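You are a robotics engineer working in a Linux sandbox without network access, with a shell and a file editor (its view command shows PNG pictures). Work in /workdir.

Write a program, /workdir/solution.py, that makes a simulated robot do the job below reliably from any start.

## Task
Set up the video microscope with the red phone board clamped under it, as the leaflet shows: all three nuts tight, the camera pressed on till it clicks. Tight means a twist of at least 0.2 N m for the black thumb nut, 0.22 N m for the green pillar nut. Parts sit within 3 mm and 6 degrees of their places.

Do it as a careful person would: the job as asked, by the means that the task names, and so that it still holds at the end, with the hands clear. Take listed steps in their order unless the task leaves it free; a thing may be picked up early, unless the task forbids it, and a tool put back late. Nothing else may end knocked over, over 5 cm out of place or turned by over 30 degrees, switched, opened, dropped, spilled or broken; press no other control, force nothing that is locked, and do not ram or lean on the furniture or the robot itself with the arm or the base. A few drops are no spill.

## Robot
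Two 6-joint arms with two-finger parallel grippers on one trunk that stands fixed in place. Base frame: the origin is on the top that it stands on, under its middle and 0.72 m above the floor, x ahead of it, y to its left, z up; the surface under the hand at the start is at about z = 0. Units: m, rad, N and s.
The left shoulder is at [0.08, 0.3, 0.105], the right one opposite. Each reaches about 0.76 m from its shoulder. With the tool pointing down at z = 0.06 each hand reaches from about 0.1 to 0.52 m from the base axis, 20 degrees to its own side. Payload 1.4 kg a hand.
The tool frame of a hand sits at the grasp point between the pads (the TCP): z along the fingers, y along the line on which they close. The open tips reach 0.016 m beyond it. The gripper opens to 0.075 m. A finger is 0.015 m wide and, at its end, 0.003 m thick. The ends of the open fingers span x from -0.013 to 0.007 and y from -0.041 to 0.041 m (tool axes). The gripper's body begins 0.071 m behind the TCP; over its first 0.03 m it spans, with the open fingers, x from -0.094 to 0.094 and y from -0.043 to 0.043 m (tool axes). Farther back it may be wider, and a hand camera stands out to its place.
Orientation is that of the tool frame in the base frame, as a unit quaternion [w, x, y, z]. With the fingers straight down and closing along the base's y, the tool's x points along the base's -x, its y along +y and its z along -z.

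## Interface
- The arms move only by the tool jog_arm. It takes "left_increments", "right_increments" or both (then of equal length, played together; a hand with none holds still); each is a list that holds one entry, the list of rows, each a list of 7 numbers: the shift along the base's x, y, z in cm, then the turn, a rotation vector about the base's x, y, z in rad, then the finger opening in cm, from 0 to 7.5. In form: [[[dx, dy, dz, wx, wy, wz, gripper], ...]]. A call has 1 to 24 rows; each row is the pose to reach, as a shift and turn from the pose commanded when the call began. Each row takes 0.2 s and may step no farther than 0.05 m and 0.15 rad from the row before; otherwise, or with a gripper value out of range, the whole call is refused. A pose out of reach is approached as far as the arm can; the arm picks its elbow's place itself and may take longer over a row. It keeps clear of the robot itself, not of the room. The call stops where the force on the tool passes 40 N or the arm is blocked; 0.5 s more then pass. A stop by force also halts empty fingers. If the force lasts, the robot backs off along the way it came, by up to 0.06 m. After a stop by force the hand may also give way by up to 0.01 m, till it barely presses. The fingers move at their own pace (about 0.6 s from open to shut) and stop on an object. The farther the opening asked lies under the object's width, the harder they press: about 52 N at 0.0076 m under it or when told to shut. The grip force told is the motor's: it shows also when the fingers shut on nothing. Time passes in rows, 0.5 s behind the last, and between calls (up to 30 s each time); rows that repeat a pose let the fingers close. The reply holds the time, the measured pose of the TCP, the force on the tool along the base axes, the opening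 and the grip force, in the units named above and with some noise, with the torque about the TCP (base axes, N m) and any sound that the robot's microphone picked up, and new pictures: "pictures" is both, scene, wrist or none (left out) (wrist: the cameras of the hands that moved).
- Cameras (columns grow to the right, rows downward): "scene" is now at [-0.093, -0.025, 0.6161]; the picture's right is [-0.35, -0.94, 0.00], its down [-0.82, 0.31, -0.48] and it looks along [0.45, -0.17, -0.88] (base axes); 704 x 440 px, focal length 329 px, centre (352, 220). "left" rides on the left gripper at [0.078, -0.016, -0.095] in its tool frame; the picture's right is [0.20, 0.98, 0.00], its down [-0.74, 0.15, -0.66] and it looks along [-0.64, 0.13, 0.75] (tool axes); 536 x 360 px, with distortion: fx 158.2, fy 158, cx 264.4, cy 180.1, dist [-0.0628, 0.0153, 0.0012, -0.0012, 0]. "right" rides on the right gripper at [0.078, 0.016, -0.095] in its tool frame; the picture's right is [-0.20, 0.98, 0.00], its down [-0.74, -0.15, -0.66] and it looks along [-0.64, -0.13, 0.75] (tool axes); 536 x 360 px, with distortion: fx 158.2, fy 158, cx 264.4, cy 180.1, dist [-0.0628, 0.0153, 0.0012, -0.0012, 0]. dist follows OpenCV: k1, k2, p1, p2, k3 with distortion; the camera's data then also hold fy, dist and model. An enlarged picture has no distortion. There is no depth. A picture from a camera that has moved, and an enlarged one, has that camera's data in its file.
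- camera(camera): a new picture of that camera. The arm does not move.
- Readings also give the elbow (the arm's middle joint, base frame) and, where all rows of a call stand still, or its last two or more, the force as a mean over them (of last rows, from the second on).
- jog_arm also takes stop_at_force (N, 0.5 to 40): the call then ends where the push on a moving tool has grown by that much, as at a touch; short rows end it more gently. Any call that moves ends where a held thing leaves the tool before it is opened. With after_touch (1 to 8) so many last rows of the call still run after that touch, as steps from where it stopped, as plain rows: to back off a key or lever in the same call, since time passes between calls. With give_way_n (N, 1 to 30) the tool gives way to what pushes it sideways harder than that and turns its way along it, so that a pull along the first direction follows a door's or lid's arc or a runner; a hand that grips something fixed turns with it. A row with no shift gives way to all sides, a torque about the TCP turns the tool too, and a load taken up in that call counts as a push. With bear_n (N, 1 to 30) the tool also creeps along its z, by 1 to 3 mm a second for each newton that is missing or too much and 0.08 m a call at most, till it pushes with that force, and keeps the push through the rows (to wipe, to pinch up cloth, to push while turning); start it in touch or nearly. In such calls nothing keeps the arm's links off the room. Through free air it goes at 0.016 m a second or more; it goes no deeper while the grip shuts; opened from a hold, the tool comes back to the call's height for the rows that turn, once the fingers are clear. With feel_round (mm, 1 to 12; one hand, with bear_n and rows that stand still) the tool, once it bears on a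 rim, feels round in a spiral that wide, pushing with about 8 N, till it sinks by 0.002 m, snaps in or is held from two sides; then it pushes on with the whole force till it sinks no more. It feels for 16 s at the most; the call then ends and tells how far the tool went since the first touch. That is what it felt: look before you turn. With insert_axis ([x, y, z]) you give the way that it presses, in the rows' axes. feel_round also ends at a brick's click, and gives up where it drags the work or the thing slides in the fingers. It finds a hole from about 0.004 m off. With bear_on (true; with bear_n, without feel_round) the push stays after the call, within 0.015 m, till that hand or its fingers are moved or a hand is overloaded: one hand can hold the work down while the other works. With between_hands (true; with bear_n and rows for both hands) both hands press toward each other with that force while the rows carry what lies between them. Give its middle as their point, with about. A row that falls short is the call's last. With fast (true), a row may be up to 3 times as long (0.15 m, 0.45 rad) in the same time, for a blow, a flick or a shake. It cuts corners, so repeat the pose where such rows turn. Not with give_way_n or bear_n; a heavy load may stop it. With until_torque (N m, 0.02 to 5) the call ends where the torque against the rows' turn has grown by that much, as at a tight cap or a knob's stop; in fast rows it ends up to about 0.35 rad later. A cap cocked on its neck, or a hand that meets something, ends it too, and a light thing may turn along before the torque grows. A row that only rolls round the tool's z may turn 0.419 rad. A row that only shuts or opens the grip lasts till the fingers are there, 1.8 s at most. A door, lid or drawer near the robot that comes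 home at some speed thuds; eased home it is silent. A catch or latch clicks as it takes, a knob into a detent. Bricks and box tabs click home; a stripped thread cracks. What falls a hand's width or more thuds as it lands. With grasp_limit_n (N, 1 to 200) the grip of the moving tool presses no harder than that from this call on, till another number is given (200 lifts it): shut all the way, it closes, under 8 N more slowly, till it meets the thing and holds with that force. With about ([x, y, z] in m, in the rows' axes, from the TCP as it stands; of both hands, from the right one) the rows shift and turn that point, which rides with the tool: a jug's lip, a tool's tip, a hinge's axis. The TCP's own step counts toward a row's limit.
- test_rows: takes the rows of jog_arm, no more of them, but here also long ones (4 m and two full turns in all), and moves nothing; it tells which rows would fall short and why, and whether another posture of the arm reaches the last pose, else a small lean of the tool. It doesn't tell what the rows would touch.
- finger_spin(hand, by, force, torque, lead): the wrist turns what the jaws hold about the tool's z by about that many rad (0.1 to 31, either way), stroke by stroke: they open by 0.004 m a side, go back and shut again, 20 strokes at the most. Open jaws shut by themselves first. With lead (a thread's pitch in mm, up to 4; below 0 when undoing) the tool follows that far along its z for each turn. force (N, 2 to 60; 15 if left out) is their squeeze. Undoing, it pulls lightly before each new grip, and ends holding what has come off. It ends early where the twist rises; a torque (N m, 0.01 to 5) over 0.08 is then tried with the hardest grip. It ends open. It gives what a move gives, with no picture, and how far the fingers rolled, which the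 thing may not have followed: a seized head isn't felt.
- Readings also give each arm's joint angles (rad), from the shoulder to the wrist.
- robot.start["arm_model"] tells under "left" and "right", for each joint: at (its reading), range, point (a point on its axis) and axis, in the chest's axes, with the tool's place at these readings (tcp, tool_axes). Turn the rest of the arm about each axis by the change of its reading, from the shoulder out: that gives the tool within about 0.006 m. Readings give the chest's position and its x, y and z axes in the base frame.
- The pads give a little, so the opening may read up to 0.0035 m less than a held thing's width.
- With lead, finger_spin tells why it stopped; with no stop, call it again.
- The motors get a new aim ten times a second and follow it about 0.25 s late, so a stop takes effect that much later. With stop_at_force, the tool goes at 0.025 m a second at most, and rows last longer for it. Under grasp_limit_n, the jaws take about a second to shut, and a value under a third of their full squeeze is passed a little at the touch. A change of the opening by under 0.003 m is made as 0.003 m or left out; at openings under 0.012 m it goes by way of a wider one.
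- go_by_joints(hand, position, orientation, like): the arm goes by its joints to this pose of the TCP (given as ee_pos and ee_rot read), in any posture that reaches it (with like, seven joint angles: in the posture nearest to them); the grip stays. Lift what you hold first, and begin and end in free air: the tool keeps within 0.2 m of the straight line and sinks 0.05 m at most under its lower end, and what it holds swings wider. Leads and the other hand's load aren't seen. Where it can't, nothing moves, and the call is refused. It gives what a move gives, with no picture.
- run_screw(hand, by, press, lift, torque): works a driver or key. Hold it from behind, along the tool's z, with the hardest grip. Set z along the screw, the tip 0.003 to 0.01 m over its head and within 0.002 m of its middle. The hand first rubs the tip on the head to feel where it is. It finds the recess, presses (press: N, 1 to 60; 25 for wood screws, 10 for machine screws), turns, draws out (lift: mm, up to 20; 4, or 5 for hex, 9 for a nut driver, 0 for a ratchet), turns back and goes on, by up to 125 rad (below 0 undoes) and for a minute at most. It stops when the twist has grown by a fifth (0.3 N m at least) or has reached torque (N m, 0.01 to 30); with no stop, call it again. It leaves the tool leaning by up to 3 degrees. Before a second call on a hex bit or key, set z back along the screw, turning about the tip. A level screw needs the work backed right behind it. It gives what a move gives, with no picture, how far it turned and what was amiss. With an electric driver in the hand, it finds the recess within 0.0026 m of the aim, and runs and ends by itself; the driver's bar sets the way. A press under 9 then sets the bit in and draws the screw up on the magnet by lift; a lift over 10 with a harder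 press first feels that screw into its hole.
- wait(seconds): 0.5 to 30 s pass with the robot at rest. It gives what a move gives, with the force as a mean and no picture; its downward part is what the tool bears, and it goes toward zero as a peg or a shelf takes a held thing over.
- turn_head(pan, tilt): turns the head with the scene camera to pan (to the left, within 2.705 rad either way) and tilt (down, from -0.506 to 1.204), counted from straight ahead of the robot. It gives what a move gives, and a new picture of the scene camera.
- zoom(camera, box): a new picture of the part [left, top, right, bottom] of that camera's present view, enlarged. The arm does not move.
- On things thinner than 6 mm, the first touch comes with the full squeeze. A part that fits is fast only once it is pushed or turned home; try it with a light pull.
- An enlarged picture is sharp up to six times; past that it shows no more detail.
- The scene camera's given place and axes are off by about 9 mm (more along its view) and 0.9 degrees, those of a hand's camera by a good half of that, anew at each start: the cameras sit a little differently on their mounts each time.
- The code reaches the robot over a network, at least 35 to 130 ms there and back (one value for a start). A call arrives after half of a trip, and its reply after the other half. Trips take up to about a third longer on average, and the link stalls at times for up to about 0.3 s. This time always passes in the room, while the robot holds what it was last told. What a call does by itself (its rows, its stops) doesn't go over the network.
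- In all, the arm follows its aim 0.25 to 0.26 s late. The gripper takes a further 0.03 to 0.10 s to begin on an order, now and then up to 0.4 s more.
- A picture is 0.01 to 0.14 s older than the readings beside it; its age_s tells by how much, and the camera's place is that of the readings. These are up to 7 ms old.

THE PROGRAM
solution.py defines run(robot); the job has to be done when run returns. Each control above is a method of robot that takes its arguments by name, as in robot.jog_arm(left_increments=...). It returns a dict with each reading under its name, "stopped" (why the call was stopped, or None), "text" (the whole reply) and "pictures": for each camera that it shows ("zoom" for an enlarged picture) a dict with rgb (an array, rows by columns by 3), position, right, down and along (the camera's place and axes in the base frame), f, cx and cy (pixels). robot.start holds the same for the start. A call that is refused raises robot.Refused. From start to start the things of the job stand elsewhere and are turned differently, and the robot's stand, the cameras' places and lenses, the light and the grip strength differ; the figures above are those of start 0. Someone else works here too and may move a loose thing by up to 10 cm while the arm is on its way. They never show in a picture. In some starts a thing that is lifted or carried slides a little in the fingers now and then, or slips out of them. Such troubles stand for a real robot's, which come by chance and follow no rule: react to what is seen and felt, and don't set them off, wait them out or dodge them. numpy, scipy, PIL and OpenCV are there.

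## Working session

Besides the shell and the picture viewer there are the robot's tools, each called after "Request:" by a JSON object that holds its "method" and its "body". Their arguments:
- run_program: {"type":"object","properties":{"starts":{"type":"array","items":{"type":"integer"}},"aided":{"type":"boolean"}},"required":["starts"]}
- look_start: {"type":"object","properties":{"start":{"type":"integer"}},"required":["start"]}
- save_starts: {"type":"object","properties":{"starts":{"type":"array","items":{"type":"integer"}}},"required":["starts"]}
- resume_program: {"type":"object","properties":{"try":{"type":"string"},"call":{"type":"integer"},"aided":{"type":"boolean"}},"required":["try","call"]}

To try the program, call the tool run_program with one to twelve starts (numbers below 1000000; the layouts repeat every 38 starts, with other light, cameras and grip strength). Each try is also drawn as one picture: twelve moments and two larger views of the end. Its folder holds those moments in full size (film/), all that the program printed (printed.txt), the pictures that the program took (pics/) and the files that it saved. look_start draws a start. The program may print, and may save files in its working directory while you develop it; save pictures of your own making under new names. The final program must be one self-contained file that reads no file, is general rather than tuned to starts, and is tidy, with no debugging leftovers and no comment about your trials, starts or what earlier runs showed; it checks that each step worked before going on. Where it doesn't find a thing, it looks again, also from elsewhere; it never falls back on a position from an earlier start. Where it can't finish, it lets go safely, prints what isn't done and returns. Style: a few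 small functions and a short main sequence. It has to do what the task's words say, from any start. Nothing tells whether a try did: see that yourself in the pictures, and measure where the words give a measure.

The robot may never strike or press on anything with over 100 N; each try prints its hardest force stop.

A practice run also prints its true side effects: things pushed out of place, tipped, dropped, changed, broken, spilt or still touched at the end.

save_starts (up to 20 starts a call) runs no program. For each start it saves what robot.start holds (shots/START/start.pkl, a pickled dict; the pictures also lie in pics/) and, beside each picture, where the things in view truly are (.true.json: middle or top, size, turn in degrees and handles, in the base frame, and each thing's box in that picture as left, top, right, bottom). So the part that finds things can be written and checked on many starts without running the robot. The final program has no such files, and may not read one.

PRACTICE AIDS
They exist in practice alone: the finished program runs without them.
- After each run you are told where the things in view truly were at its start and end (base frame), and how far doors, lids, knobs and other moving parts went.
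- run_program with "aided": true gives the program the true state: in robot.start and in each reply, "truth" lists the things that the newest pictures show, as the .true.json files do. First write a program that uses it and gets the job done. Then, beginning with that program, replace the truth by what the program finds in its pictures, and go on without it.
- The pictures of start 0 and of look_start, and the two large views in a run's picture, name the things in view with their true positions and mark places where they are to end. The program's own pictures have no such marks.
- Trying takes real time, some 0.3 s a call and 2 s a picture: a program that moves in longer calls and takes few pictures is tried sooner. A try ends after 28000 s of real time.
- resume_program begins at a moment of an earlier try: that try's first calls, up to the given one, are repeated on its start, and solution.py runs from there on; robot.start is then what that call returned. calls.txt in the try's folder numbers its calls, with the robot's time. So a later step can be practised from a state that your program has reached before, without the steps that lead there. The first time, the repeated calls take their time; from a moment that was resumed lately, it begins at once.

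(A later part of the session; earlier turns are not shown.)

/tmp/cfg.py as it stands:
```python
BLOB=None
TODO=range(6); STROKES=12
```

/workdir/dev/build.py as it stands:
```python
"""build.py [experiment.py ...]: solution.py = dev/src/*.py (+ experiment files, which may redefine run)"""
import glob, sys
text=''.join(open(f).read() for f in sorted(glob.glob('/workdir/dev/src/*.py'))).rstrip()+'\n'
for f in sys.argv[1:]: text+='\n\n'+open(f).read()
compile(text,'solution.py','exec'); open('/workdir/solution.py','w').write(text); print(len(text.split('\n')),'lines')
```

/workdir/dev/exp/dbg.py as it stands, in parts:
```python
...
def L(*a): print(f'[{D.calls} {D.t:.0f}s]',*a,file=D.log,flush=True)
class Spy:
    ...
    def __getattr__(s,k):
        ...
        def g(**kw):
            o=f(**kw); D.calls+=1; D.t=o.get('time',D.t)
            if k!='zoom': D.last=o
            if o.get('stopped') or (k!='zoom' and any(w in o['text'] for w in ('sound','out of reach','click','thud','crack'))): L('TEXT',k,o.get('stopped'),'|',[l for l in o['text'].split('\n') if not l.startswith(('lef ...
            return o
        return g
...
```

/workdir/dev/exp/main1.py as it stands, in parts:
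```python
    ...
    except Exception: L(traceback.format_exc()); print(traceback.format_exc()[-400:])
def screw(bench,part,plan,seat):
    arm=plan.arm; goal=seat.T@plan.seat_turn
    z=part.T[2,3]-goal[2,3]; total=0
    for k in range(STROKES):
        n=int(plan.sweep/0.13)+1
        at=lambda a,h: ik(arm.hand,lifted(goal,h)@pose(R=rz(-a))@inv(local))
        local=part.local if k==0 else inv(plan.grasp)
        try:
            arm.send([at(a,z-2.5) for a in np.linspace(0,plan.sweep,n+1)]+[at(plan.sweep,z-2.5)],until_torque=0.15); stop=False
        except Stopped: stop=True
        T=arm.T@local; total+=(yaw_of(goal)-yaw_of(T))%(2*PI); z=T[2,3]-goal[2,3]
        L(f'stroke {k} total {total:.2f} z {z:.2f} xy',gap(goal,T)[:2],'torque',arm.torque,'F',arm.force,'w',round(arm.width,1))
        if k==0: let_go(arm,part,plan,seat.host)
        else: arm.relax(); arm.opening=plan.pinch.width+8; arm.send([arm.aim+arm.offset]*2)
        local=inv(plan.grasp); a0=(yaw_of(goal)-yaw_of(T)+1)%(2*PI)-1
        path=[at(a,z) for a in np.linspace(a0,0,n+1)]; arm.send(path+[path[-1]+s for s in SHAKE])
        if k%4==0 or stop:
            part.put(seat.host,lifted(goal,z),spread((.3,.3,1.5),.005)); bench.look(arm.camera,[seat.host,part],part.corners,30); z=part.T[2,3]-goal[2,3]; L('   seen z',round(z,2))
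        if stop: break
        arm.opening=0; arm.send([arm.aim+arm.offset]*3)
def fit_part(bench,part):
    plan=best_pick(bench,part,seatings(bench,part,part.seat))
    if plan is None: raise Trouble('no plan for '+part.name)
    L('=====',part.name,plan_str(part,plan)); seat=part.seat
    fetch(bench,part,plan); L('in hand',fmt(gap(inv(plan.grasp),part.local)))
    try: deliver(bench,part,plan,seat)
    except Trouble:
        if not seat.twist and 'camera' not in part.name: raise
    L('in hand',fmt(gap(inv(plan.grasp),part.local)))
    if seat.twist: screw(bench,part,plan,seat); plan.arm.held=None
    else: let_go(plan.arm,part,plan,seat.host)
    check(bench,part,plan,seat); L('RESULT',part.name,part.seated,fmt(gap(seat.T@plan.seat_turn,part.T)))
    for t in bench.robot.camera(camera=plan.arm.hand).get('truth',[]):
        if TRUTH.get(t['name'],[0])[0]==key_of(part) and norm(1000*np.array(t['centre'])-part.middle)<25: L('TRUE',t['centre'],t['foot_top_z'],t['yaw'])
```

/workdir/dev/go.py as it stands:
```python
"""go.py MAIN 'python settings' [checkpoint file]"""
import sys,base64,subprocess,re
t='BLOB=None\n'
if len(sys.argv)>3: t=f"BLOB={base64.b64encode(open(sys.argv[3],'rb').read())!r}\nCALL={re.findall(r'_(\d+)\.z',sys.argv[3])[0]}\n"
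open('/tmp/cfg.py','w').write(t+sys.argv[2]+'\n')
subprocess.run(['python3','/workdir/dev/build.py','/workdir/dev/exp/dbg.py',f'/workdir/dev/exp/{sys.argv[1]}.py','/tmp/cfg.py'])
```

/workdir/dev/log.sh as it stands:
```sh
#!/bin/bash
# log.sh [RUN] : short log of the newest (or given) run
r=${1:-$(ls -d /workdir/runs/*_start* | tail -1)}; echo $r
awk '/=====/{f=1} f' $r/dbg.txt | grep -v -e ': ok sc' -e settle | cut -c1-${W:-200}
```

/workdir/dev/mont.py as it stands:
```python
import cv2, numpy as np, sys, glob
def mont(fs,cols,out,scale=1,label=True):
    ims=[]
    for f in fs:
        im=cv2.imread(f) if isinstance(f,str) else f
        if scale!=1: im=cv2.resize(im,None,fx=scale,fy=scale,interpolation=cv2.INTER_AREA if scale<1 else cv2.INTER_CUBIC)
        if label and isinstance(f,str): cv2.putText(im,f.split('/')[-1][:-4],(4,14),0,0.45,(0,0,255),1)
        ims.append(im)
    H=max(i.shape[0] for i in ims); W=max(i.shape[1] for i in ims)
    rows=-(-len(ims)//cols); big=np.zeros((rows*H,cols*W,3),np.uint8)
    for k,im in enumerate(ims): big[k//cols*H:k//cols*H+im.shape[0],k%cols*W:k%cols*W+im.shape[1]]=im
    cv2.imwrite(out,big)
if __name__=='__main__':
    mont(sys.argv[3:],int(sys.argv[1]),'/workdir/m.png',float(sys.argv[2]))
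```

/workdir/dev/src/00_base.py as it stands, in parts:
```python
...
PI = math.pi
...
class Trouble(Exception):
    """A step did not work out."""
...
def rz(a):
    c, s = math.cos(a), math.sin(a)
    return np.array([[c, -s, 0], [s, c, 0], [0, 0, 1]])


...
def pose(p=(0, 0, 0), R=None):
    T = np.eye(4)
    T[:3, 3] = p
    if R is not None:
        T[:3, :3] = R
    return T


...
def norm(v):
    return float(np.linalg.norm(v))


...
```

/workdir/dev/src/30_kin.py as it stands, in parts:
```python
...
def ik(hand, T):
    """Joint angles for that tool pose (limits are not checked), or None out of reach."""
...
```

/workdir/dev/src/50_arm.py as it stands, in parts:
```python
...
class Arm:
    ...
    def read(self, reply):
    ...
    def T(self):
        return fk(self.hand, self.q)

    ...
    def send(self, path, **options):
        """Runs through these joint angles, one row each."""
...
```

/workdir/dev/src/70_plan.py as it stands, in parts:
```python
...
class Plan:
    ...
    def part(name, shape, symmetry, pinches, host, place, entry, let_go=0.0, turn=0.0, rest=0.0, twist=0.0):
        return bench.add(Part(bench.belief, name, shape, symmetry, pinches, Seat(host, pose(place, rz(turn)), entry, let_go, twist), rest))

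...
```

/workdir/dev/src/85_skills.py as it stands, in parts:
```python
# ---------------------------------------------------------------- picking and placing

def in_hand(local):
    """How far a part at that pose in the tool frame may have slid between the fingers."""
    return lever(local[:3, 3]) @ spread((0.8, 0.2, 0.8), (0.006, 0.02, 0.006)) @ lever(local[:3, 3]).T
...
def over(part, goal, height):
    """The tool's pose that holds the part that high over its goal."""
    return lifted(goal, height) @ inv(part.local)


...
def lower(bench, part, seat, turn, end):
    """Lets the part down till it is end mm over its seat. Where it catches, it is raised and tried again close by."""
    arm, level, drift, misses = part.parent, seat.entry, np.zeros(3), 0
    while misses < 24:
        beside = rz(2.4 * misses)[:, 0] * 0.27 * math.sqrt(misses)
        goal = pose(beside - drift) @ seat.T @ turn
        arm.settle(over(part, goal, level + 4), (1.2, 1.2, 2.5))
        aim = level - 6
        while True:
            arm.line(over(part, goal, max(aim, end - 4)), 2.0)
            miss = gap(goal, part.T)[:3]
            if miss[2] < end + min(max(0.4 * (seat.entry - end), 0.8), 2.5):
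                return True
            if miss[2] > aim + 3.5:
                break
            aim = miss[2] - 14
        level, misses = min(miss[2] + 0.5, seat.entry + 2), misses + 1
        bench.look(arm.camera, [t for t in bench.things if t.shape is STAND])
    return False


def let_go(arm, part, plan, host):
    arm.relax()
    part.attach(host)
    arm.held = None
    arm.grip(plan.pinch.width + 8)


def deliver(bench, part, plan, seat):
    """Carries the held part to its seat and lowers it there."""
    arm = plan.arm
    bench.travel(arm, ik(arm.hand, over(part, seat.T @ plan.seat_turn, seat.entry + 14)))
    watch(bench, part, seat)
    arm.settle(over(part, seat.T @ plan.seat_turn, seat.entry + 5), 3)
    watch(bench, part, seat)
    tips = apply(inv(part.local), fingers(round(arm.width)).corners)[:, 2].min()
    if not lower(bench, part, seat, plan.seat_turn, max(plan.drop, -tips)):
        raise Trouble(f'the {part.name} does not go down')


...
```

```bash
cd /workdir && dev/log.sh | grep -v 'grip (' | cut -d' ' -f3- | cut -c1-170
```

```text
/workdir/runs/028_start0
=====
right pinch 0 tilt 30 drop 0 sweep 120 cost 0.9
stroke 0 angle 2.08 twist 0.01 F [-0.6  0.3  2.6] off [-0.69 -0.26  1.07] w 24.9
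stroke 1 angle 2.07 twist 0.04 F [ 1.1 -0.3 -0.3] off [0.86 0.57 2.62] w 23.3
stroke 2 angle 2.07 twist 0.10 F [0.4 0.7 1.1] off [0.42 0.63 1.91] w 24.4
stroke 3 angle 2.08 twist 0.09 F [-0.2 -2.1 -1.5] off [0.79 1.11 1.54] w 24.4
stroke 4 angle 2.07 twist 0.06 F [-0.2 -0.7 -0.4] off [0.12 0.88 1.82] w 23.1
stroke 5 angle 2.08 twist 0.06 F [ 1.5  0.8 -0.5] off [0.04 0.69 1.94] w 24.4
stroke 6 angle 2.09 twist -0.00 F [ 1.1  0.6 -1.7] off [-0.21  1.2   1.69] w 24.2
stroke 7 angle 2.09 twist -0.05 F [-1.2 -0.6  1.6] off [0.28 0.35 2.12] w 23.1
stroke 8 angle 2.08 twist 0.06 F [-0.6 -1.1 -0.9] off [0.67 0.16 2.01] w 24.6
stroke 9 angle 2.09 twist 0.02 F [-0.9  0.3  0.2] off [0.39 0.94 2.21] w 24.2
stroke 10 angle 2.08 twist 0.08 F [-1.1 -1.9 -1.3] off [-0.1   1.01  1.74] w 23.1
stroke 11 angle 2.08 twist 0.08 F [ 0.5  0.4 -1.1] off [0.17 0.84 1.47] w 24.6
TEXT jog_arm stopped in row 15 (right hand): the torque grew by the amount asked; the commanded pose is now the measured one | ["right joints allow a turn about the tool'
stroke 12 angle 1.96 twist -0.04 F [0.3 0.6 1. ] off [0.09 0.74 2.22] w 24.2
   aim 1.976 angle 1.963 twist 0.01 w 24.2
   aim 1.991 angle 1.972 twist -0.02 w 24.2
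   aim 2.006 angle 1.987 twist 0.02 w 24.2
   aim 2.021 angle 2.000 twist 0.00 w 24.2
   aim 2.036 angle 2.012 twist -0.00 w 24.2
   aim 2.051 angle 2.026 twist 0.02 w 24.2
   aim 2.066 angle 2.044 twist 0.03 w 24.2
TEXT jog_arm stopped in row 2 (right hand): the torque grew by the amount asked; the commanded pose is now the measured one | ["right joints allow a turn about the tool's
stroke 13 angle 0.05 twist 0.04 F [ 0.6 -1.   1.1] off [-0.04  0.02 -0.66] w 23.1
   aim 0.062 angle 0.048 twist 0.12 w 23.1
   aim 0.077 angle 0.058 twist 0.11 w 23.1
   aim 0.092 angle 0.073 twist 0.12 w 23.1
   aim 0.107 angle 0.089 twist 0.12 w 23.1
   aim 0.122 angle 0.092 twist 0.10 w 23.1
   aim 0.137 angle 0.102 twist 0.15 w 23.1
   aim 0.152 angle 0.126 twist 0.17 w 23.1
   aim 0.167 angle 0.147 twist 0.11 w 23.1
   aim 0.182 angle 0.159 twist 0.15 w 23.1
   aim 0.197 angle 0.174 twist 0.22 w 23.1
   aim 0.212 angle 0.189 twist 0.11 w 23.1
   aim 0.227 angle 0.203 twist 0.25 w 23.1
   aim 0.242 angle 0.213 twist 0.10 w 23.1
   aim 0.257 angle 0.233 twist 0.20 w 23.1
   aim 0.272 angle 0.237 twist 0.15 w 23.1
   aim 0.287 angle 0.251 twist 0.18 w 23.1
   aim 0.302 angle 0.262 twist 0.18 w 23.1
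   aim 0.317 angle 0.284 twist 0.21 w 23.1
   aim 0.332 angle 0.293 twist 0.15 w 23.1
   aim 0.347 angle 0.311 twist 0.19 w 23.1
   aim 0.362 angle 0.318 twist 0.34 w 23.1
   aim 0.377 angle 0.342 twist 0.18 w 23.1
   aim 0.392 angle 0.348 twist 0.25 w 23.1
   aim 0.407 angle 0.363 twist 0.25 w 23.1
   aim 0.422 angle 0.383 twist 0.24 w 23.1
   aim 0.437 angle 0.391 twist 0.20 w 23.1
   aim 0.452 angle 0.410 twist 0.24 w 23.1
   aim 0.467 angle 0.422 twist 0.22 w 23.1
   aim 0.482 angle 0.436 twist 0.23 w 23.1
   aim 0.497 angle 0.454 twist 0.33 w 23.1
   aim 0.512 angle 0.467 twist 0.32 w 23.1
   aim 0.527 angle 0.478 twist 0.22 w 23.1
   aim 0.542 angle 0.495 twist 0.35 w 23.1
   aim 0.557 angle 0.511 twist 0.33 w 23.1
   aim 0.572 angle 0.520 twist 0.35 w 23.1
   aim 0.587 angle 0.543 twist 0.27 w 23.1
   aim 0.602 angle 0.550 twist 0.24 w 23.1
   aim 0.617 angle 0.568 twist 0.26 w 23.1
   aim 0.632 angle 0.582 twist 0.36 w 23.1
   aim 0.647 angle 0.600 twist 0.24 w 23.1
   aim 0.662 angle 0.610 twist 0.32 w 23.1
   aim 0.677 angle 0.626 twist 0.26 w 23.1
   aim 0.692 angle 0.639 twist 0.34 w 23.1
   aim 0.707 angle 0.653 twist 0.33 w 23.1
   aim 0.722 angle 0.660 twist 0.36 w 23.1
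   aim 0.737 angle 0.676 twist 0.39 w 23.1
   aim 0.752 angle 0.698 twist 0.26 w 23.3
   aim 0.767 angle 0.707 twist 0.30 w 23.3
   aim 0.782 angle 0.721 twist 0.40 w 23.3
   aim 0.797 angle 0.737 twist 0.37 w 23.3
   aim 0.812 angle 0.752 twist 0.44 w 23.3
   aim 0.827 angle 0.767 twist 0.43 w 23.3
   aim 0.842 angle 0.781 twist 0.42 w 23.3
   aim 0.857 angle 0.794 twist 0.40 w 23.3
   aim 0.872 angle 0.809 twist 0.52 w 23.3
TRUE [0.277, -0.15, 0.038] [0.03, 0.045] -36.0
TRUE [0.278, -0.018, 0.041] [0.034, 0.049] -111.0
right pinch 0 tilt 0 drop 0 sweep 75 cost 0.9
stroke 0 angle 1.29 twist 0.06 F [3.4 2.  1.1] off [-0.28  0.7  -2.36] w 23.1
stroke 1 angle 1.29 twist 0.01 F [-0.1 -0.1  3.9] off [-1.54 -0.54 -2.96] w 24.6
stroke 2 angle 1.29 twist 0.07 F [2.1 1.4 1.9] off [-2.16  0.36 -2.28] w 24.2
stroke 3 angle 1.29 twist 0.10 F [ 0.4 -0.2  0.5] off [-1.16 -0.32 -2.55] w 23.3
stroke 4 angle 1.29 twist 0.04 F [0.2 2.  0.6] off [-1.53 -0.17 -2.83] w 24.6
stroke 5 angle 1.29 twist 0.05 F [ 1.3  1.8 -0.2] off [-1.84 -0.39 -2.47] w 23.8
stroke 6 angle 1.29 twist 0.04 F [ 0.6 -0.1 -0.4] off [-1.87 -0.15 -2.39] w 24.2
stroke 7 angle 1.28 twist 0.04 F [1.7 1.8 0. ] off [-2.08  0.01 -2.16] w 24.9
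stroke 8 angle 1.29 twist 0.09 F [-1.9 -0.9  0.1] off [-2.07 -0.53 -2.63] w 23.1
stroke 9 angle 1.29 twist 0.01 F [0.3 1.  0.2] off [-1.94 -0.26 -1.97] w 24.6
stroke 10 angle 1.29 twist 0.06 F [ 1.3  0.2 -0.7] off [-2.7  -0.26 -2.58] w 24.4
stroke 11 angle 1.29 twist 0.03 F [-0.1 -0.1 -0.5] off [-2.27 -0.79 -3.  ] w 23.1
stroke 12 angle 1.29 twist 0.05 F [2.9 2.9 1.6] off [-1.52  0.31 -2.01] w 24.6
stroke 13 angle 1.29 twist -0.01 F [2.5 2.8 0. ] off [-2.24 -0.36 -1.89] w 24.2
stroke 14 angle 1.29 twist 0.08 F [-0.8 -0.2 -0.1] off [-1.95  0.07 -3.02] w 23.5
stroke 15 angle 1.29 twist 0.05 F [-0.3 -1.1  0.3] off [-2.18 -0.61 -2.04] w 24.9
stroke 16 angle 1.29 twist 0.02 F [2.6 2.7 0.8] off [-0.98 -0.07 -1.85] w 24.0
TEXT jog_arm stopped in row 3 (right hand): the torque grew by the amount asked; the commanded pose is now the measured one | ["right joints allow a turn about the tool's
stroke 17 angle 0.28 twist 0.05 F [1.1 2.  0.7] off [-0.43 -1.68 -2.06] w 24.0
   aim 0.309 angle 0.288 twist 0.06 w 24.0
   aim 0.339 angle 0.313 twist 0.13 w 24.0
   aim 0.369 angle 0.337 twist 0.20 w 24.0
   aim 0.399 angle 0.365 twist 0.14 w 23.8
   aim 0.429 angle 0.392 twist 0.16 w 23.8
   aim 0.459 angle 0.418 twist 0.20 w 23.8
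   aim 0.489 angle 0.452 twist 0.18 w 23.8
   aim 0.519 angle 0.477 twist 0.23 w 23.8
   aim 0.549 angle 0.509 twist 0.18 w 23.8
   aim 0.579 angle 0.533 twist 0.24 w 23.8
   aim 0.609 angle 0.560 twist 0.25 w 23.8
   aim 0.639 angle 0.589 twist 0.24 w 23.8
   aim 0.669 angle 0.619 twist 0.27 w 23.8
   aim 0.699 angle 0.647 twist 0.25 w 23.8
   aim 0.729 angle 0.676 twist 0.28 w 23.8
   aim 0.759 angle 0.701 twist 0.31 w 23.8
   aim 0.789 angle 0.728 twist 0.36 w 23.8
   aim 0.819 angle 0.755 twist 0.40 w 23.8
   aim 0.849 angle 0.784 twist 0.32 w 23.8
   aim 0.879 angle 0.813 twist 0.36 w 23.8
   aim 0.909 angle 0.838 twist 0.48 w 23.8
   aim 0.939 angle 0.864 twist 0.49 w 23.8
   aim 0.969 angle 0.894 twist 0.43 w 23.8
   aim 0.999 angle 0.921 twist 0.42 w 23.8
   aim 1.029 angle 0.952 twist 0.52 w 23.8
   aim 1.059 angle 0.980 twist 0.47 w 23.8
   aim 1.089 angle 1.007 twist 0.50 w 23.8
   aim 1.119 angle 1.036 twist 0.49 w 23.8
   aim 1.149 angle 1.058 twist 0.56 w 23.8
   aim 1.179 angle 1.090 twist 0.55 w 23.8
   aim 1.209 angle 1.122 twist 0.55 w 23.8
   aim 1.239 angle 1.150 twist 0.59 w 23.8
   aim 1.269 angle 1.178 twist 0.53 w 23.8
   aim 1.299 angle 1.203 twist 0.62 w 24.0
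   aim 1.329 angle 1.239 twist 0.56 w 24.0
   aim 1.359 angle 1.265 twist 0.52 w 24.0
   aim 1.389 angle 1.293 twist 0.58 w 24.2
   aim 1.419 angle 1.324 twist 0.58 w 24.2
   aim 1.449 angle 1.360 twist 0.56 w 24.2
   aim 1.479 angle 1.389 twist 0.56 w 24.2
   aim 1.509 angle 1.419 twist 0.50 w 24.4
   aim 1.539 angle 1.448 twist 0.55 w 24.4
TEXT jog_arm stopped in row 2 (right hand): the torque grew by the amount asked; the commanded pose is now the measured one | ["right joints allow a turn about the tool's
stroke 18 angle 0.03 twist -0.14 F [0.3 1.  0.8] off [ 0.63 -1.13 -1.02] w 24.9
   aim 0.059 angle 0.033 twist 0.06 w 24.9
   aim 0.089 angle 0.036 twist 0.20 w 24.9
   aim 0.119 angle 0.051 twist 0.26 w 24.9
   aim 0.149 angle 0.071 twist 0.30 w 24.9
   aim 0.179 angle 0.109 twist 0.32 w 24.6
   aim 0.209 angle 0.139 twist 0.30 w 24.6
   aim 0.239 angle 0.177 twist 0.25 w 24.4
   aim 0.269 angle 0.211 twist 0.15 w 24.4
   aim 0.299 angle 0.247 twist 0.19 w 24.2
   aim 0.329 angle 0.274 twist 0.11 w 24.2
   aim 0.359 angle 0.317 twist 0.05 w 23.8
TEXT jog_arm stopped in row 2 (right hand): the torque grew by the amount asked; the commanded pose is now the measured one | ["right joints allow a turn about the tool's
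stroke 19 angle 0.01 twist -0.06 F [0.9 0.9 0.3] off [ 0.49 -0.4  -0.92] w 24.6
   aim 0.041 angle 0.015 twist 0.10 w 24.6
   aim 0.071 angle 0.018 twist 0.23 w 24.6
   aim 0.101 angle 0.029 twist 0.33 w 24.9
   aim 0.131 angle 0.053 twist 0.41 w 24.9
   aim 0.161 angle 0.079 twist 0.36 w 24.9
   aim 0.191 angle 0.122 twist 0.35 w 24.6
   aim 0.221 angle 0.154 twist 0.33 w 24.6
   aim 0.251 angle 0.192 twist 0.25 w 24.6
   aim 0.281 angle 0.227 twist 0.21 w 24.4
   aim 0.311 angle 0.257 twist 0.20 w 24.2
   aim 0.341 angle 0.293 twist 0.16 w 24.2
   aim 0.371 angle 0.327 twist 0.10 w 24.0
   aim 0.401 angle 0.360 twist 0.02 w 23.8
TEXT jog_arm stopped in row 2 (right hand): the torque grew by the amount asked; the commanded pose is now the measured one | ["right joints allow a turn about the tool's
stroke 20 angle 0.02 twist -0.18 F [ 0.  -1.8 -0.1] off [ 0.25 -3.95 -1.96] w 24.9
   aim 0.049 angle 0.018 twist 0.08 w 24.9
   aim 0.079 angle 0.020 twist 0.25 w 24.9
   aim 0.109 angle 0.036 twist 0.36 w 24.9
   aim 0.139 angle 0.060 twist 0.35 w 24.9
   aim 0.169 angle 0.083 twist 0.35 w 24.9
   aim 0.199 angle 0.125 twist 0.29 w 24.9
   aim 0.229 angle 0.161 twist 0.24 w 24.9
   aim 0.259 angle 0.197 twist 0.28 w 24.6
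   aim 0.289 angle 0.223 twist 0.23 w 24.6
   aim 0.319 angle 0.264 twist 0.17 w 24.4
   aim 0.349 angle 0.301 twist 0.20 w 24.2
   aim 0.379 angle 0.332 twist 0.07 w 24.2
TEXT jog_arm stopped in row 2 (right hand): the torque grew by the amount asked; the commanded pose is now the measured one | ["right joints allow a turn about the tool's
stroke 21 angle 0.00 twist 0.02 F [-0.1  0.9  0.4] off [ 1.04 -0.96 -1.36] w 24.6
   aim 0.033 angle 0.007 twist 0.11 w 24.6
   aim 0.063 angle 0.010 twist 0.25 w 24.6
   aim 0.093 angle 0.021 twist 0.41 w 24.6
   aim 0.123 angle 0.050 twist 0.43 w 24.6
   aim 0.153 angle 0.082 twist 0.38 w 24.9
   aim 0.183 angle 0.105 twist 0.36 w 24.9
   aim 0.213 angle 0.136 twist 0.40 w 24.9
   aim 0.243 angle 0.177 twist 0.30 w 24.6
   aim 0.273 angle 0.209 twist 0.31 w 24.6
   aim 0.303 angle 0.246 twist 0.25 w 24.6
   aim 0.333 angle 0.283 twist 0.26 w 24.4
   aim 0.363 angle 0.310 twist 0.22 w 24.2
   aim 0.393 angle 0.352 twist 0.14 w 24.2
   aim 0.423 angle 0.385 twist 0.09 w 24.0
   aim 0.453 angle 0.427 twist 0.02 w 23.5
TEXT jog_arm stopped in row 2 (right hand): the torque grew by the amount asked; the commanded pose is now the measured one | ["right joints allow a turn about the tool's
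stroke 22 angle 0.01 twist -0.04 F [0.5 0.8 0.5] off [ 0.46 -0.25 -0.72] w 24.6
   aim 0.038 angle 0.014 twist 0.14 w 24.6
   aim 0.068 angle 0.019 twist 0.30 w 24.6
   aim 0.098 angle 0.028 twist 0.34 w 24.6
   aim 0.128 angle 0.053 twist 0.42 w 24.6
   aim 0.158 angle 0.079 twist 0.42 w 24.6
   aim 0.188 angle 0.110 twist 0.39 w 24.6
   aim 0.218 angle 0.145 twist 0.37 w 24.9
   aim 0.248 angle 0.181 twist 0.35 w 24.9
   aim 0.278 angle 0.211 twist 0.34 w 24.9
   aim 0.308 angle 0.247 twist 0.32 w 24.6
   aim 0.338 angle 0.281 twist 0.32 w 24.6
   aim 0.368 angle 0.310 twist 0.33 w 24.6
   aim 0.398 angle 0.352 twist 0.19 w 24.4
   aim 0.428 angle 0.390 twist 0.13 w 24.2
   aim 0.458 angle 0.422 twist 0.13 w 24.0
   aim 0.488 angle 0.455 twist 0.10 w 23.8
   aim 0.518 angle 0.496 twist -0.00 w 23.5
TEXT jog_arm stopped in row 2 (right hand): the torque grew by the amount asked; the commanded pose is now the measured one | ["right joints allow a turn about the tool's
stroke 23 angle 0.01 twist -0.02 F [-0.4  3.2  0.8] off [ 1.1  -1.54 -1.41] w 24.4
   aim 0.044 angle 0.017 twist 0.21 w 24.4
   aim 0.074 angle 0.020 twist 0.31 w 24.4
   aim 0.104 angle 0.031 twist 0.41 w 24.4
   aim 0.134 angle 0.052 twist 0.46 w 24.4
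   aim 0.164 angle 0.082 twist 0.46 w 24.6
   aim 0.194 angle 0.112 twist 0.51 w 24.6
   aim 0.224 angle 0.146 twist 0.48 w 24.6
   aim 0.254 angle 0.182 twist 0.42 w 24.9
   aim 0.284 angle 0.212 twist 0.40 w 24.9
   aim 0.314 angle 0.243 twist 0.38 w 24.9
   aim 0.344 angle 0.277 twist 0.38 w 24.9
   aim 0.374 angle 0.313 twist 0.34 w 24.6
   aim 0.404 angle 0.349 twist 0.31 w 24.6
   aim 0.434 angle 0.380 twist 0.24 w 24.6
   aim 0.464 angle 0.419 twist 0.20 w 24.4
   aim 0.494 angle 0.448 twist 0.17 w 24.2
   aim 0.524 angle 0.491 twist 0.11 w 24.0
   aim 0.554 angle 0.523 twist 0.06 w 23.8
TEXT jog_arm stopped in row 2 (right hand): the torque grew by the amount asked; the commanded pose is now the measured one | ["right joints allow a turn about the tool's
stroke 24 angle -0.00 twist 0.08 F [ 1.3  1.6 -0.1] off [ 1.19  0.04 -1.24] w 24.0
   aim 0.027 angle 0.002 twist 0.26 w 24.0
   aim 0.057 angle 0.006 twist 0.36 w 24.0
   aim 0.087 angle 0.017 twist 0.45 w 24.0
   aim 0.117 angle 0.036 twist 0.54 w 24.0
   aim 0.147 angle 0.061 twist 0.62 w 24.2
   aim 0.177 angle 0.093 twist 0.55 w 24.2
   aim 0.207 angle 0.123 twist 0.57 w 24.2
   aim 0.237 angle 0.154 twist 0.58 w 24.4
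   aim 0.267 angle 0.189 twist 0.54 w 24.4
   aim 0.297 angle 0.223 twist 0.46 w 24.4
   aim 0.327 angle 0.254 twist 0.48 w 24.6
   aim 0.357 angle 0.288 twist 0.47 w 24.6
   aim 0.387 angle 0.323 twist 0.42 w 24.6
   aim 0.417 angle 0.355 twist 0.39 w 24.6
   aim 0.447 angle 0.386 twist 0.40 w 24.9
   aim 0.477 angle 0.422 twist 0.41 w 24.9
   aim 0.507 angle 0.456 twist 0.46 w 24.6
   aim 0.537 angle 0.490 twist 0.30 w 24.6
   aim 0.567 angle 0.526 twist 0.26 w 24.6
   aim 0.597 angle 0.561 twist 0.21 w 24.4
   aim 0.627 angle 0.599 twist 0.19 w 24.2
   aim 0.657 angle 0.627 twist 0.15 w 24.2
   aim 0.687 angle 0.670 twist 0.04 w 23.8
TEXT jog_arm stopped in row 2 (right hand): the torque grew by the amount asked; the commanded pose is now the measured one | ["right joints allow a turn about the tool's
stroke 25 angle 0.03 twist 0.06 F [-1.9 -1.5 -0.5] off [ 1.23 -2.29 -1.63] w 23.1
   aim 0.056 angle 0.025 twist 0.21 w 23.1
   aim 0.086 angle 0.031 twist 0.33 w 23.1
   aim 0.116 angle 0.045 twist 0.39 w 23.1
   aim 0.146 angle 0.065 twist 0.52 w 23.1
   aim 0.176 angle 0.086 twist 0.63 w 23.3
   aim 0.206 angle 0.110 twist 0.58 w 23.3
   aim 0.236 angle 0.132 twist 0.75 w 23.3
   aim 0.266 angle 0.161 twist 0.68 w 23.5
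   aim 0.296 angle 0.190 twist 0.75 w 23.5
   aim 0.326 angle 0.221 twist 0.66 w 23.8
   aim 0.356 angle 0.255 twist 0.67 w 23.8
   aim 0.386 angle 0.286 twist 0.65 w 24.0
   aim 0.416 angle 0.319 twist 0.62 w 24.0
   aim 0.446 angle 0.347 twist 0.63 w 24.2
   aim 0.476 angle 0.376 twist 0.58 w 24.2
   aim 0.506 angle 0.411 twist 0.63 w 24.2
   aim 0.536 angle 0.442 twist 0.58 w 24.4
   aim 0.566 angle 0.467 twist 0.58 w 24.4
   aim 0.596 angle 0.497 twist 0.65 w 24.6
   aim 0.626 angle 0.523 twist 0.64 w 24.6
   aim 0.656 angle 0.545 twist 0.73 w 24.6
   aim 0.686 angle 0.598 twist 0.54 w 24.9
   aim 0.716 angle 0.638 twist 0.54 w 24.9
   aim 0.746 angle 0.672 twist 0.45 w 24.9
   aim 0.776 angle 0.705 twist 0.38 w 24.9
   aim 0.806 angle 0.744 twist 0.37 w 24.9
   aim 0.836 angle 0.776 twist 0.35 w 24.6
   aim 0.866 angle 0.811 twist 0.32 w 24.6
   aim 0.896 angle 0.842 twist 0.27 w 24.4
   aim 0.926 angle 0.877 twist 0.23 w 24.4
   aim 0.956 angle 0.910 twist 0.18 w 24.2
   aim 0.986 angle 0.954 twist 0.04 w 23.8
TEXT jog_arm stopped in row 2 (right hand): the torque grew by the amount asked; the commanded pose is now the measured one | ["right joints allow a turn about the tool's
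stroke 26 angle 0.04 twist -0.16 F [0.3 1.4 0. ] off [ 0.32 -0.95 -1.07] w 24.6
   aim 0.068 angle 0.041 twist -0.03 w 24.6
   aim 0.098 angle 0.045 twist 0.11 w 24.6
   aim 0.128 angle 0.058 twist 0.25 w 24.6
   aim 0.158 angle 0.089 twist 0.21 w 24.4
   aim 0.188 angle 0.128 twist 0.16 w 24.2
   aim 0.218 angle 0.167 twist 0.08 w 24.0
   aim 0.248 angle 0.196 twist 0.06 w 23.8
TEXT jog_arm stopped in row 2 (right hand): the torque grew by the amount asked; the commanded pose is now the measured one | ["right joints allow a turn about the tool's
stroke 27 angle 0.02 twist -0.21 F [-0.4  1.9  0.9] off [ 0.47 -1.51 -1.63] w 24.6
   aim 0.052 angle 0.025 twist -0.12 w 24.6
   aim 0.082 angle 0.030 twist 0.07 w 24.6
   aim 0.112 angle 0.038 twist 0.15 w 24.6
   aim 0.142 angle 0.073 twist 0.20 w 24.4
   aim 0.172 angle 0.106 twist 0.16 w 24.2
   aim 0.202 angle 0.138 twist 0.13 w 24.2
   aim 0.232 angle 0.176 twist 0.03 w 24.0
TEXT jog_arm stopped in row 2 (right hand): the torque grew by the amount asked; the commanded pose is now the measured one | ["right joints allow a turn about the tool's
stroke 28 angle 0.02 twist -0.17 F [-0.9  1.   2.1] off [ 0.59 -1.41 -1.82] w 24.6
   aim 0.047 angle 0.019 twist -0.06 w 24.6
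   aim 0.077 angle 0.024 twist 0.07 w 24.6
   aim 0.107 angle 0.035 twist 0.21 w 24.6
   aim 0.137 angle 0.067 twist 0.20 w 24.4
   aim 0.167 angle 0.102 twist 0.16 w 24.2
   aim 0.197 angle 0.133 twist 0.11 w 24.2
   aim 0.227 angle 0.171 twist 0.08 w 24.0
   aim 0.257 angle 0.209 twist 0.05 w 23.5
TEXT jog_arm stopped in row 2 (right hand): the torque grew by the amount asked; the commanded pose is now the measured one | ["right joints allow a turn about the tool's
stroke 29 angle 0.01 twist -0.12 F [0.1 1.  1.4] off [ 0.52 -1.06 -1.23] w 24.6
   aim 0.042 angle 0.013 twist -0.05 w 24.6
   aim 0.072 angle 0.018 twist 0.10 w 24.6
   aim 0.102 angle 0.031 twist 0.21 w 24.6
   aim 0.132 angle 0.063 twist 0.22 w 24.4
   aim 0.162 angle 0.099 twist 0.15 w 24.2
   aim 0.192 angle 0.137 twist 0.10 w 24.2
   aim 0.222 angle 0.166 twist 0.05 w 24.0
TRUE [0.277, -0.15, 0.038] [0.03, 0.045] -35.0
TRUE [0.278, -0.018, 0.038] [0.03, 0.045] -39.0
```

```bash
cd /workdir
python3 - <<'E'
s=open('dev/src/85_skills.py').read()
a=s.index('def deliver(')
s=s[:a]+'''def screw_down(arm, part, plan, goal):
    """Turns a nut clockwise, stroke by stroke, till two strokes running have ended against its twist."""
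    shares = np.linspace(0, 1, int(plan.sweep / 0.13) + 2)
    arc = [ik(arm.hand, over(part, goal @ pose(R=rz(-plan.sweep * share)), THREAD / 2 + 1 - 2 * share)) for share in shares]
    tight = 0
    for _ in range(int(2.5 * THREAD * 2 * PI / plan.sweep)):
        arm.opening = 0
        try:
            arm.send([arm.aim + arm.offset, *arc[1:]], until_torque=part.seat.twist + 0.1)
            tight = 0
        except Stopped as stop:
            tight = tight + 1 if 'torque' in str(stop) else 0
        if tight == 2:
            return
        arm.opening = plan.pinch.width + 9
        reached = np.argmin([norm(q - arm.q) for q in arc])
        arm.send([arm.q, *arc[reached::-1]])
    raise Trouble(f'the {part.name} does not come tight')


'''+s[a:]
s=s.replace("max(plan.drop, -tips))","max(plan.drop, -tips, THREAD * (seat.twist > 0)))")
s=s.replace("# ---------------------------------------------------------------- picking and placing\n","# ---------------------------------------------------------------- picking and placing\n\nTHREAD = 6.5                                      # how high over its seat a nut meets the thread\n")
open('dev/src/85_skills.py','w').write(s)
s=open('dev/exp/main1.py').read()
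a=s.index('def screw('); b=s.index('def fit_part(',a)
s=s[:a]+s[b:]
s=s.replace("""    if seat.twist: screw(bench,part,plan,seat); plan.arm.held=None
    else: let_go(plan.arm,part,plan,seat.host)""","""    if seat.twist: screw_down(plan.arm,part,plan,seat.T@plan.seat_turn)
    let_go(plan.arm,part,plan,seat.host)""")
s=s.replace("""        if not seat.twist and 'camera' not in part.name: raise""","""        L('NOT DOWN')""")
open('dev/exp/main1.py','w').write(s)
s=open('dev/exp/dbg.py').read()
s=s.replace("""[l for l in o['text'].split('\\n') if not l.startswith(('left_','right_','chest','head','time'))])""","""[l for l in o['text'].split('\\n') if not l.startswith(('left','right','chest','head','time','stopped'))])""")
open('dev/exp/dbg.py','w').write(s)
E
sed -i 's/while misses < 24:/while misses < TAPS:/; s/^THREAD = 6.5 .*/&\nTAPS = 24/' dev/src/85_skills.py; python3 dev/go.py main1 'TODO=range(6,16); TAPS=6' runs/027_start0/ck_end_544.z
```

```text
1658 lines
```

Request:
{"method": "resume_program", "body": {"try": "027_start0", "call": 544, "aided": true}}

```text
start 0: the program ran to its end; ended at 1067 s after 46 calls; force stops 0; side effects: none; picture: runs/029_start0/film.png
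truly, at the start (base frame, m): teal board cradle middle [0.459, -0.101, 0.004], turned -153.0 degrees; red phone board middle [0.354, 0.078, 0.01], turned -87.0 degrees; gold board clamp middle [0.449, 0.059, 0.004], turned -140.0 degrees; gold board clamp middle [0.407, 0.166, 0.004], turned -5.0 degrees; long black spacer middle [0.272, 0.127, 0.028], turned 99.0 degrees; short orange spacer middle [0.06, 0.132, 0.01], turned -96.0 degrees; white ring lamp middle [0.134, -0.095, 0.011], turned 176.0 degrees; grey focus arm middle [0.205, -0.234, 0.02], turned -90.0 degrees; black zoom lens middle [0.475, -0.346, 0.043], turned -148.0 degrees; black monitor bracket middle [0.207, -0.359, 0.012], turned -4.0 degrees; thick silver washer middle [0.421, -0.223, 0.003], turned 121.0 degrees; small white monitor middle [0.532, 0.14, 0.043], turned -81.0 degrees; black thumb nut middle [0.202, 0.078, 0.008], turned -40.0 degrees; black thumb nut middle [0.11, 0.125, 0.008], turned 57.0 degrees; blue microscope camera middle [0.35, -0.321, 0.02], turned -67.0 degrees; red thumb nut middle [0.39, 0.345, 0.008], turned -90.0 degrees
truly, at the end (base frame, m): teal board cradle middle [0.278, -0.085, 0.02], turned -91.0 degrees; red phone board middle [0.278, -0.085, 0.023], turned -91.0 degrees; gold board clamp middle [0.278, -0.019, 0.026], turned 90.0 degrees; gold board clamp middle [0.277, -0.149, 0.026], turned -90.0 degrees; long black spacer middle [0.361, -0.085, 0.044], turned 0.0 degrees; short orange spacer middle [0.06, 0.132, 0.01], turned -96.0 degrees; white ring lamp middle [0.143, -0.029, 0.011], turned 176.0 degrees; grey focus arm middle [0.205, -0.234, 0.02], turned -90.0 degrees; black zoom lens middle [0.475, -0.346, 0.043], turned -148.0 degrees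; black monitor bracket middle [0.207, -0.359, 0.012], turned -4.0 degrees; thick silver washer middle [0.421, -0.223, 0.003], turned 121.0 degrees; small white monitor middle [0.532, 0.14, 0.043], turned -81.0 degrees; black thumb nut middle [0.277, -0.15, 0.042], turned 119.0 degrees; black thumb nut middle [0.278, -0.018, 0.041], turned -111.0 degrees; blue microscope camera middle [0.35, -0.321, 0.02], turned -67.0 degrees; green pillar nut middle [0.217, -0.459, 0.008], turned 144.0 degrees
,stand,parts)); fit_part(bench,part)
                                      ~~~~~~~~^^^^^^^^^^^^
  File "solution.py", line 1643, in fit_part
    fetch(bench,part,plan); L('in hand',fmt(gap(inv(plan.grasp),part.local)))
    ~~~~~^^^^^^^^^^^^^^^^^
  File "solution.py", line 1419, in fetch
    raise Trouble(f'the {part.name} is not where it was')
<run_path>.Trouble: the ring lamp is not where it was
```

```bash
cd /workdir && dev/log.sh | cut -d' ' -f1,3- | cut -c1-170
```

```text
/workdir/runs/029_start0
[544 ===== long spacer right pinch 0 tilt 40 drop 72 sweep 0 cost 2.0
[552   grip (0, 200) width 29.0 squeeze 51.8
[554 in hand (-0.5 -0.1 -0.2 | 0.2 -0.3 0.0)
[559 see#7 s stand: NO sc 0.00 n 0 moved (0.0 0.0 0.0 | 0.0 0.0 0.0) sd (0.1 0.1 0.2 | 0.2 0.2 0.2) px/mm 3.2
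[559 see#8 s long spacer: NO sc 0.00 n 0 moved (0.0 0.0 0.0 | 0.0 0.0 0.0) sd (0.7 0.3 0.5 | 0.3 0.3 0.5) px/mm 3.7
[562 see#10 r stand: NO sc 0.32 n 114 moved (-0.0 -0.1 0.2 | 0.2 0.1 -0.3) sd (0.5 0.5 0.5 | 0.2 0.2 0.3) px/mm 4.5
[563 see#12 s stand: NO sc 0.00 n 0 moved (0.0 0.0 0.0 | 0.0 0.0 0.0) sd (0.1 0.1 0.2 | 0.2 0.2 0.2) px/mm 3.1
[563 see#13 s long spacer: NO sc 0.00 n 0 moved (0.0 0.0 0.0 | 0.0 0.0 0.0) sd (0.7 0.3 0.6 | 0.3 0.3 0.5) px/mm 3.6
[567     lower: part-goal (-1.7 -0.7 176.1 | -0.2 0.4 0.1) aim-tool (1.4 0.4 0.9 | 0.2 -0.4 -0.1) F [1.2 2.7 2.6]
[568     lower: part-goal (-1.3 -0.4 161.5 | -0.2 0.4 0.1) aim-tool (1.1 0.1 0.6 | 0.2 -0.4 -0.1) F [0.4 0.3 0.1]
[569     lower: part-goal (-2.2 1.0 149.9 | 0.6 0.0 0.2) aim-tool (2.3 -0.5 -2.4 | -0.5 -0.0 -0.2) F [0.6 0.9 0.4]
[570     lower: part-goal (-2.3 0.8 135.1 | 0.1 0.6 0.2) aim-tool (1.8 -0.7 0.8 | -0.1 -0.6 -0.2) F [ 0.4  1.6 -0.5]
[571     lower: part-goal (-2.5 1.2 120.5 | 0.3 0.6 0.2) aim-tool (2.1 -1.0 0.6 | -0.2 -0.6 -0.2) F [ 0.3 -0.1  0.5]
[572     lower: part-goal (-1.7 1.6 117.4 | 0.7 -0.6 0.3) aim-tool (2.3 -0.9 -10.8 | -0.7 0.7 -0.3) F [-1.6  3.2  5.8]
[577     lower: part-goal (-1.2 0.8 111.7 | 0.1 0.3 -0.0) aim-tool (0.8 -0.6 0.1 | -0.1 -0.3 0.0) F [0.2 2.  0.6]
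[578     lower: part-goal (-1.4 1.4 99.4 | 0.3 0.1 0.1) aim-tool (1.1 -1.0 -1.7 | -0.3 -0.1 -0.1) F [1.9 0.7 0.7]
[579     lower: part-goal (-2.1 2.1 86.8 | 0.2 0.1 0.1) aim-tool (1.8 -1.7 -1.4 | -0.2 -0.1 -0.1) F [ 0.2  0.1 -2. ]
[580     lower: part-goal (-1.6 1.4 74.0 | 0.3 0.2 -0.0) aim-tool (1.3 -1.0 -1.2 | -0.3 -0.2 0.0) F [1.2 0.3 0.6]
[580 in hand (-0.5 -0.1 -0.1 | 0.3 -0.1 0.2)
[582   grip (38,) width 38.1 squeeze 0.0
[585 see#17 s long spacer: NO sc 0.00 n 0 moved (0.0 0.0 0.0 | 0.0 0.0 0.0) sd (0.5 0.3 0.6 | 0.3 0.4 0.5) px/mm 2.8
[585 RESULT long spacer True (0.4 -0.4 -0.9 | -0.2 -0.1 0.1)
[586 TRUE [0.361, -0.085, 0.044] [0.016, 0.071] 0.0
[586 CHECKPOINT 7 586
[586 ===== ring lamp left pinch 2 tilt 40 drop 0 sweep 0 cost 1.8
[590 see#18 l ring lamp: NO sc 0.09 n 663 moved (0.4 -2.4 3.8 | -0.6 -0.0 0.2) sd (3.0 2.7 3.1 | 0.6 0.5 1.2) px/mm 3.9
[590 Traceback (most recent call last):
 File "solution.py", line 1636, in run
   save(str(k),(bench,stand,parts)); fit_part(bench,part)
                                     ~~~~~~~~^^^^^^^^^^^^
 File "solution.py", line 1643, in fit_part
   fetch(bench,part,plan); L('in hand',fmt(gap(inv(plan.grasp),part.local)))
   ~~~~~^^^^^^^^^^^^^^^^^
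 File "solution.py", line 1419, in fetch
   raise Trouble(f'the {part.name} is not where it was')
<run_path>.Trouble: ring lamp is not where it was
```

```bash
cd /workdir/runs/029_start0 && grep 'see#' dbg.txt | cut -c1-150 | sed -n 4,16p; python3 ../../dev/mont.py 3 1.0 s0005.jpg s0009.jpg s0010.jpg s0011.jpg s0012.jpg s0018.jpg
```

```text
[557 1012s] see#4 r stand: ok sc 0.65 n 107 moved (0.1 0.8 4.2 | 0.1 1.3 -1.0) sd (3.2 3.6 1.8 | 0.5 0.5 0.5) px/mm 1.9
[558 1012s] see#5 r stand: ok sc 0.49 n 134 moved (1.6 0.7 -0.7 | 0.1 0.9 -0.4) sd (0.7 0.6 0.7 | 0.2 0.2 0.3) px/mm 4.1
[558 1012s] see#6 r long spacer: ok sc 0.93 n 207 moved (0.0 -0.0 -0.1 | -0.0 0.5 -0.1) sd (1.4 0.4 0.8 | 0.4 1.2 0.5) px/mm 3.1
[559 1012s] see#7 s stand: NO sc 0.00 n 0 moved (0.0 0.0 0.0 | 0.0 0.0 0.0) sd (0.1 0.1 0.2 | 0.2 0.2 0.2) px/mm 3.2
[559 1012s] see#8 s long spacer: NO sc 0.00 n 0 moved (0.0 0.0 0.0 | 0.0 0.0 0.0) sd (0.7 0.3 0.5 | 0.3 0.3 0.5) px/mm 3.7
[561 1015s] see#9 r stand: ok sc 0.59 n 99 moved (-2.0 -4.0 -0.5 | 0.2 0.6 -0.1) sd (1.1 1.3 0.6 | 0.3 0.2 0.3) px/mm 1.9
[562 1015s] see#10 r stand: NO sc 0.32 n 114 moved (-0.0 -0.1 0.2 | 0.2 0.1 -0.3) sd (0.5 0.5 0.5 | 0.2 0.2 0.3) px/mm 4.5
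[562 1015s] see#11 r long spacer: ok sc 0.91 n 208 moved (0.0 -0.0 -0.0 | -0.0 -0.0 -0.1) sd (1.4 0.4 0.8 | 0.4 1.2 0.5) px/mm 3.3
[563 1015s] see#12 s stand: NO sc 0.00 n 0 moved (0.0 0.0 0.0 | 0.0 0.0 0.0) sd (0.1 0.1 0.2 | 0.2 0.2 0.2) px/mm 3.1
[563 1015s] see#13 s long spacer: NO sc 0.00 n 0 moved (0.0 0.0 0.0 | 0.0 0.0 0.0) sd (0.7 0.3 0.6 | 0.3 0.3 0.5) px/mm 3.6
[573 1035s] see#14 r stand: ok sc 0.96 n 134 moved (-2.3 -1.3 -1.0 | -0.5 0.2 0.5) sd (1.5 1.7 1.0 | 0.3 0.3 0.3) px/mm 2.2
[584 1054s] see#15 r stand: ok sc 0.90 n 206 moved (-1.7 1.9 0.9 | -0.3 -0.1 0.1) sd (1.4 1.6 1.0 | 0.3 0.3 0.3) px/mm 1.8
[584 1054s] see#16 r long spacer: ok sc 0.89 n 52 moved (0.8 -0.6 -1.2 | -0.2 -0.0 0.1) sd (0.6 0.6 25.0 | 0.6 0.6 0.6) px/mm 1.1
```

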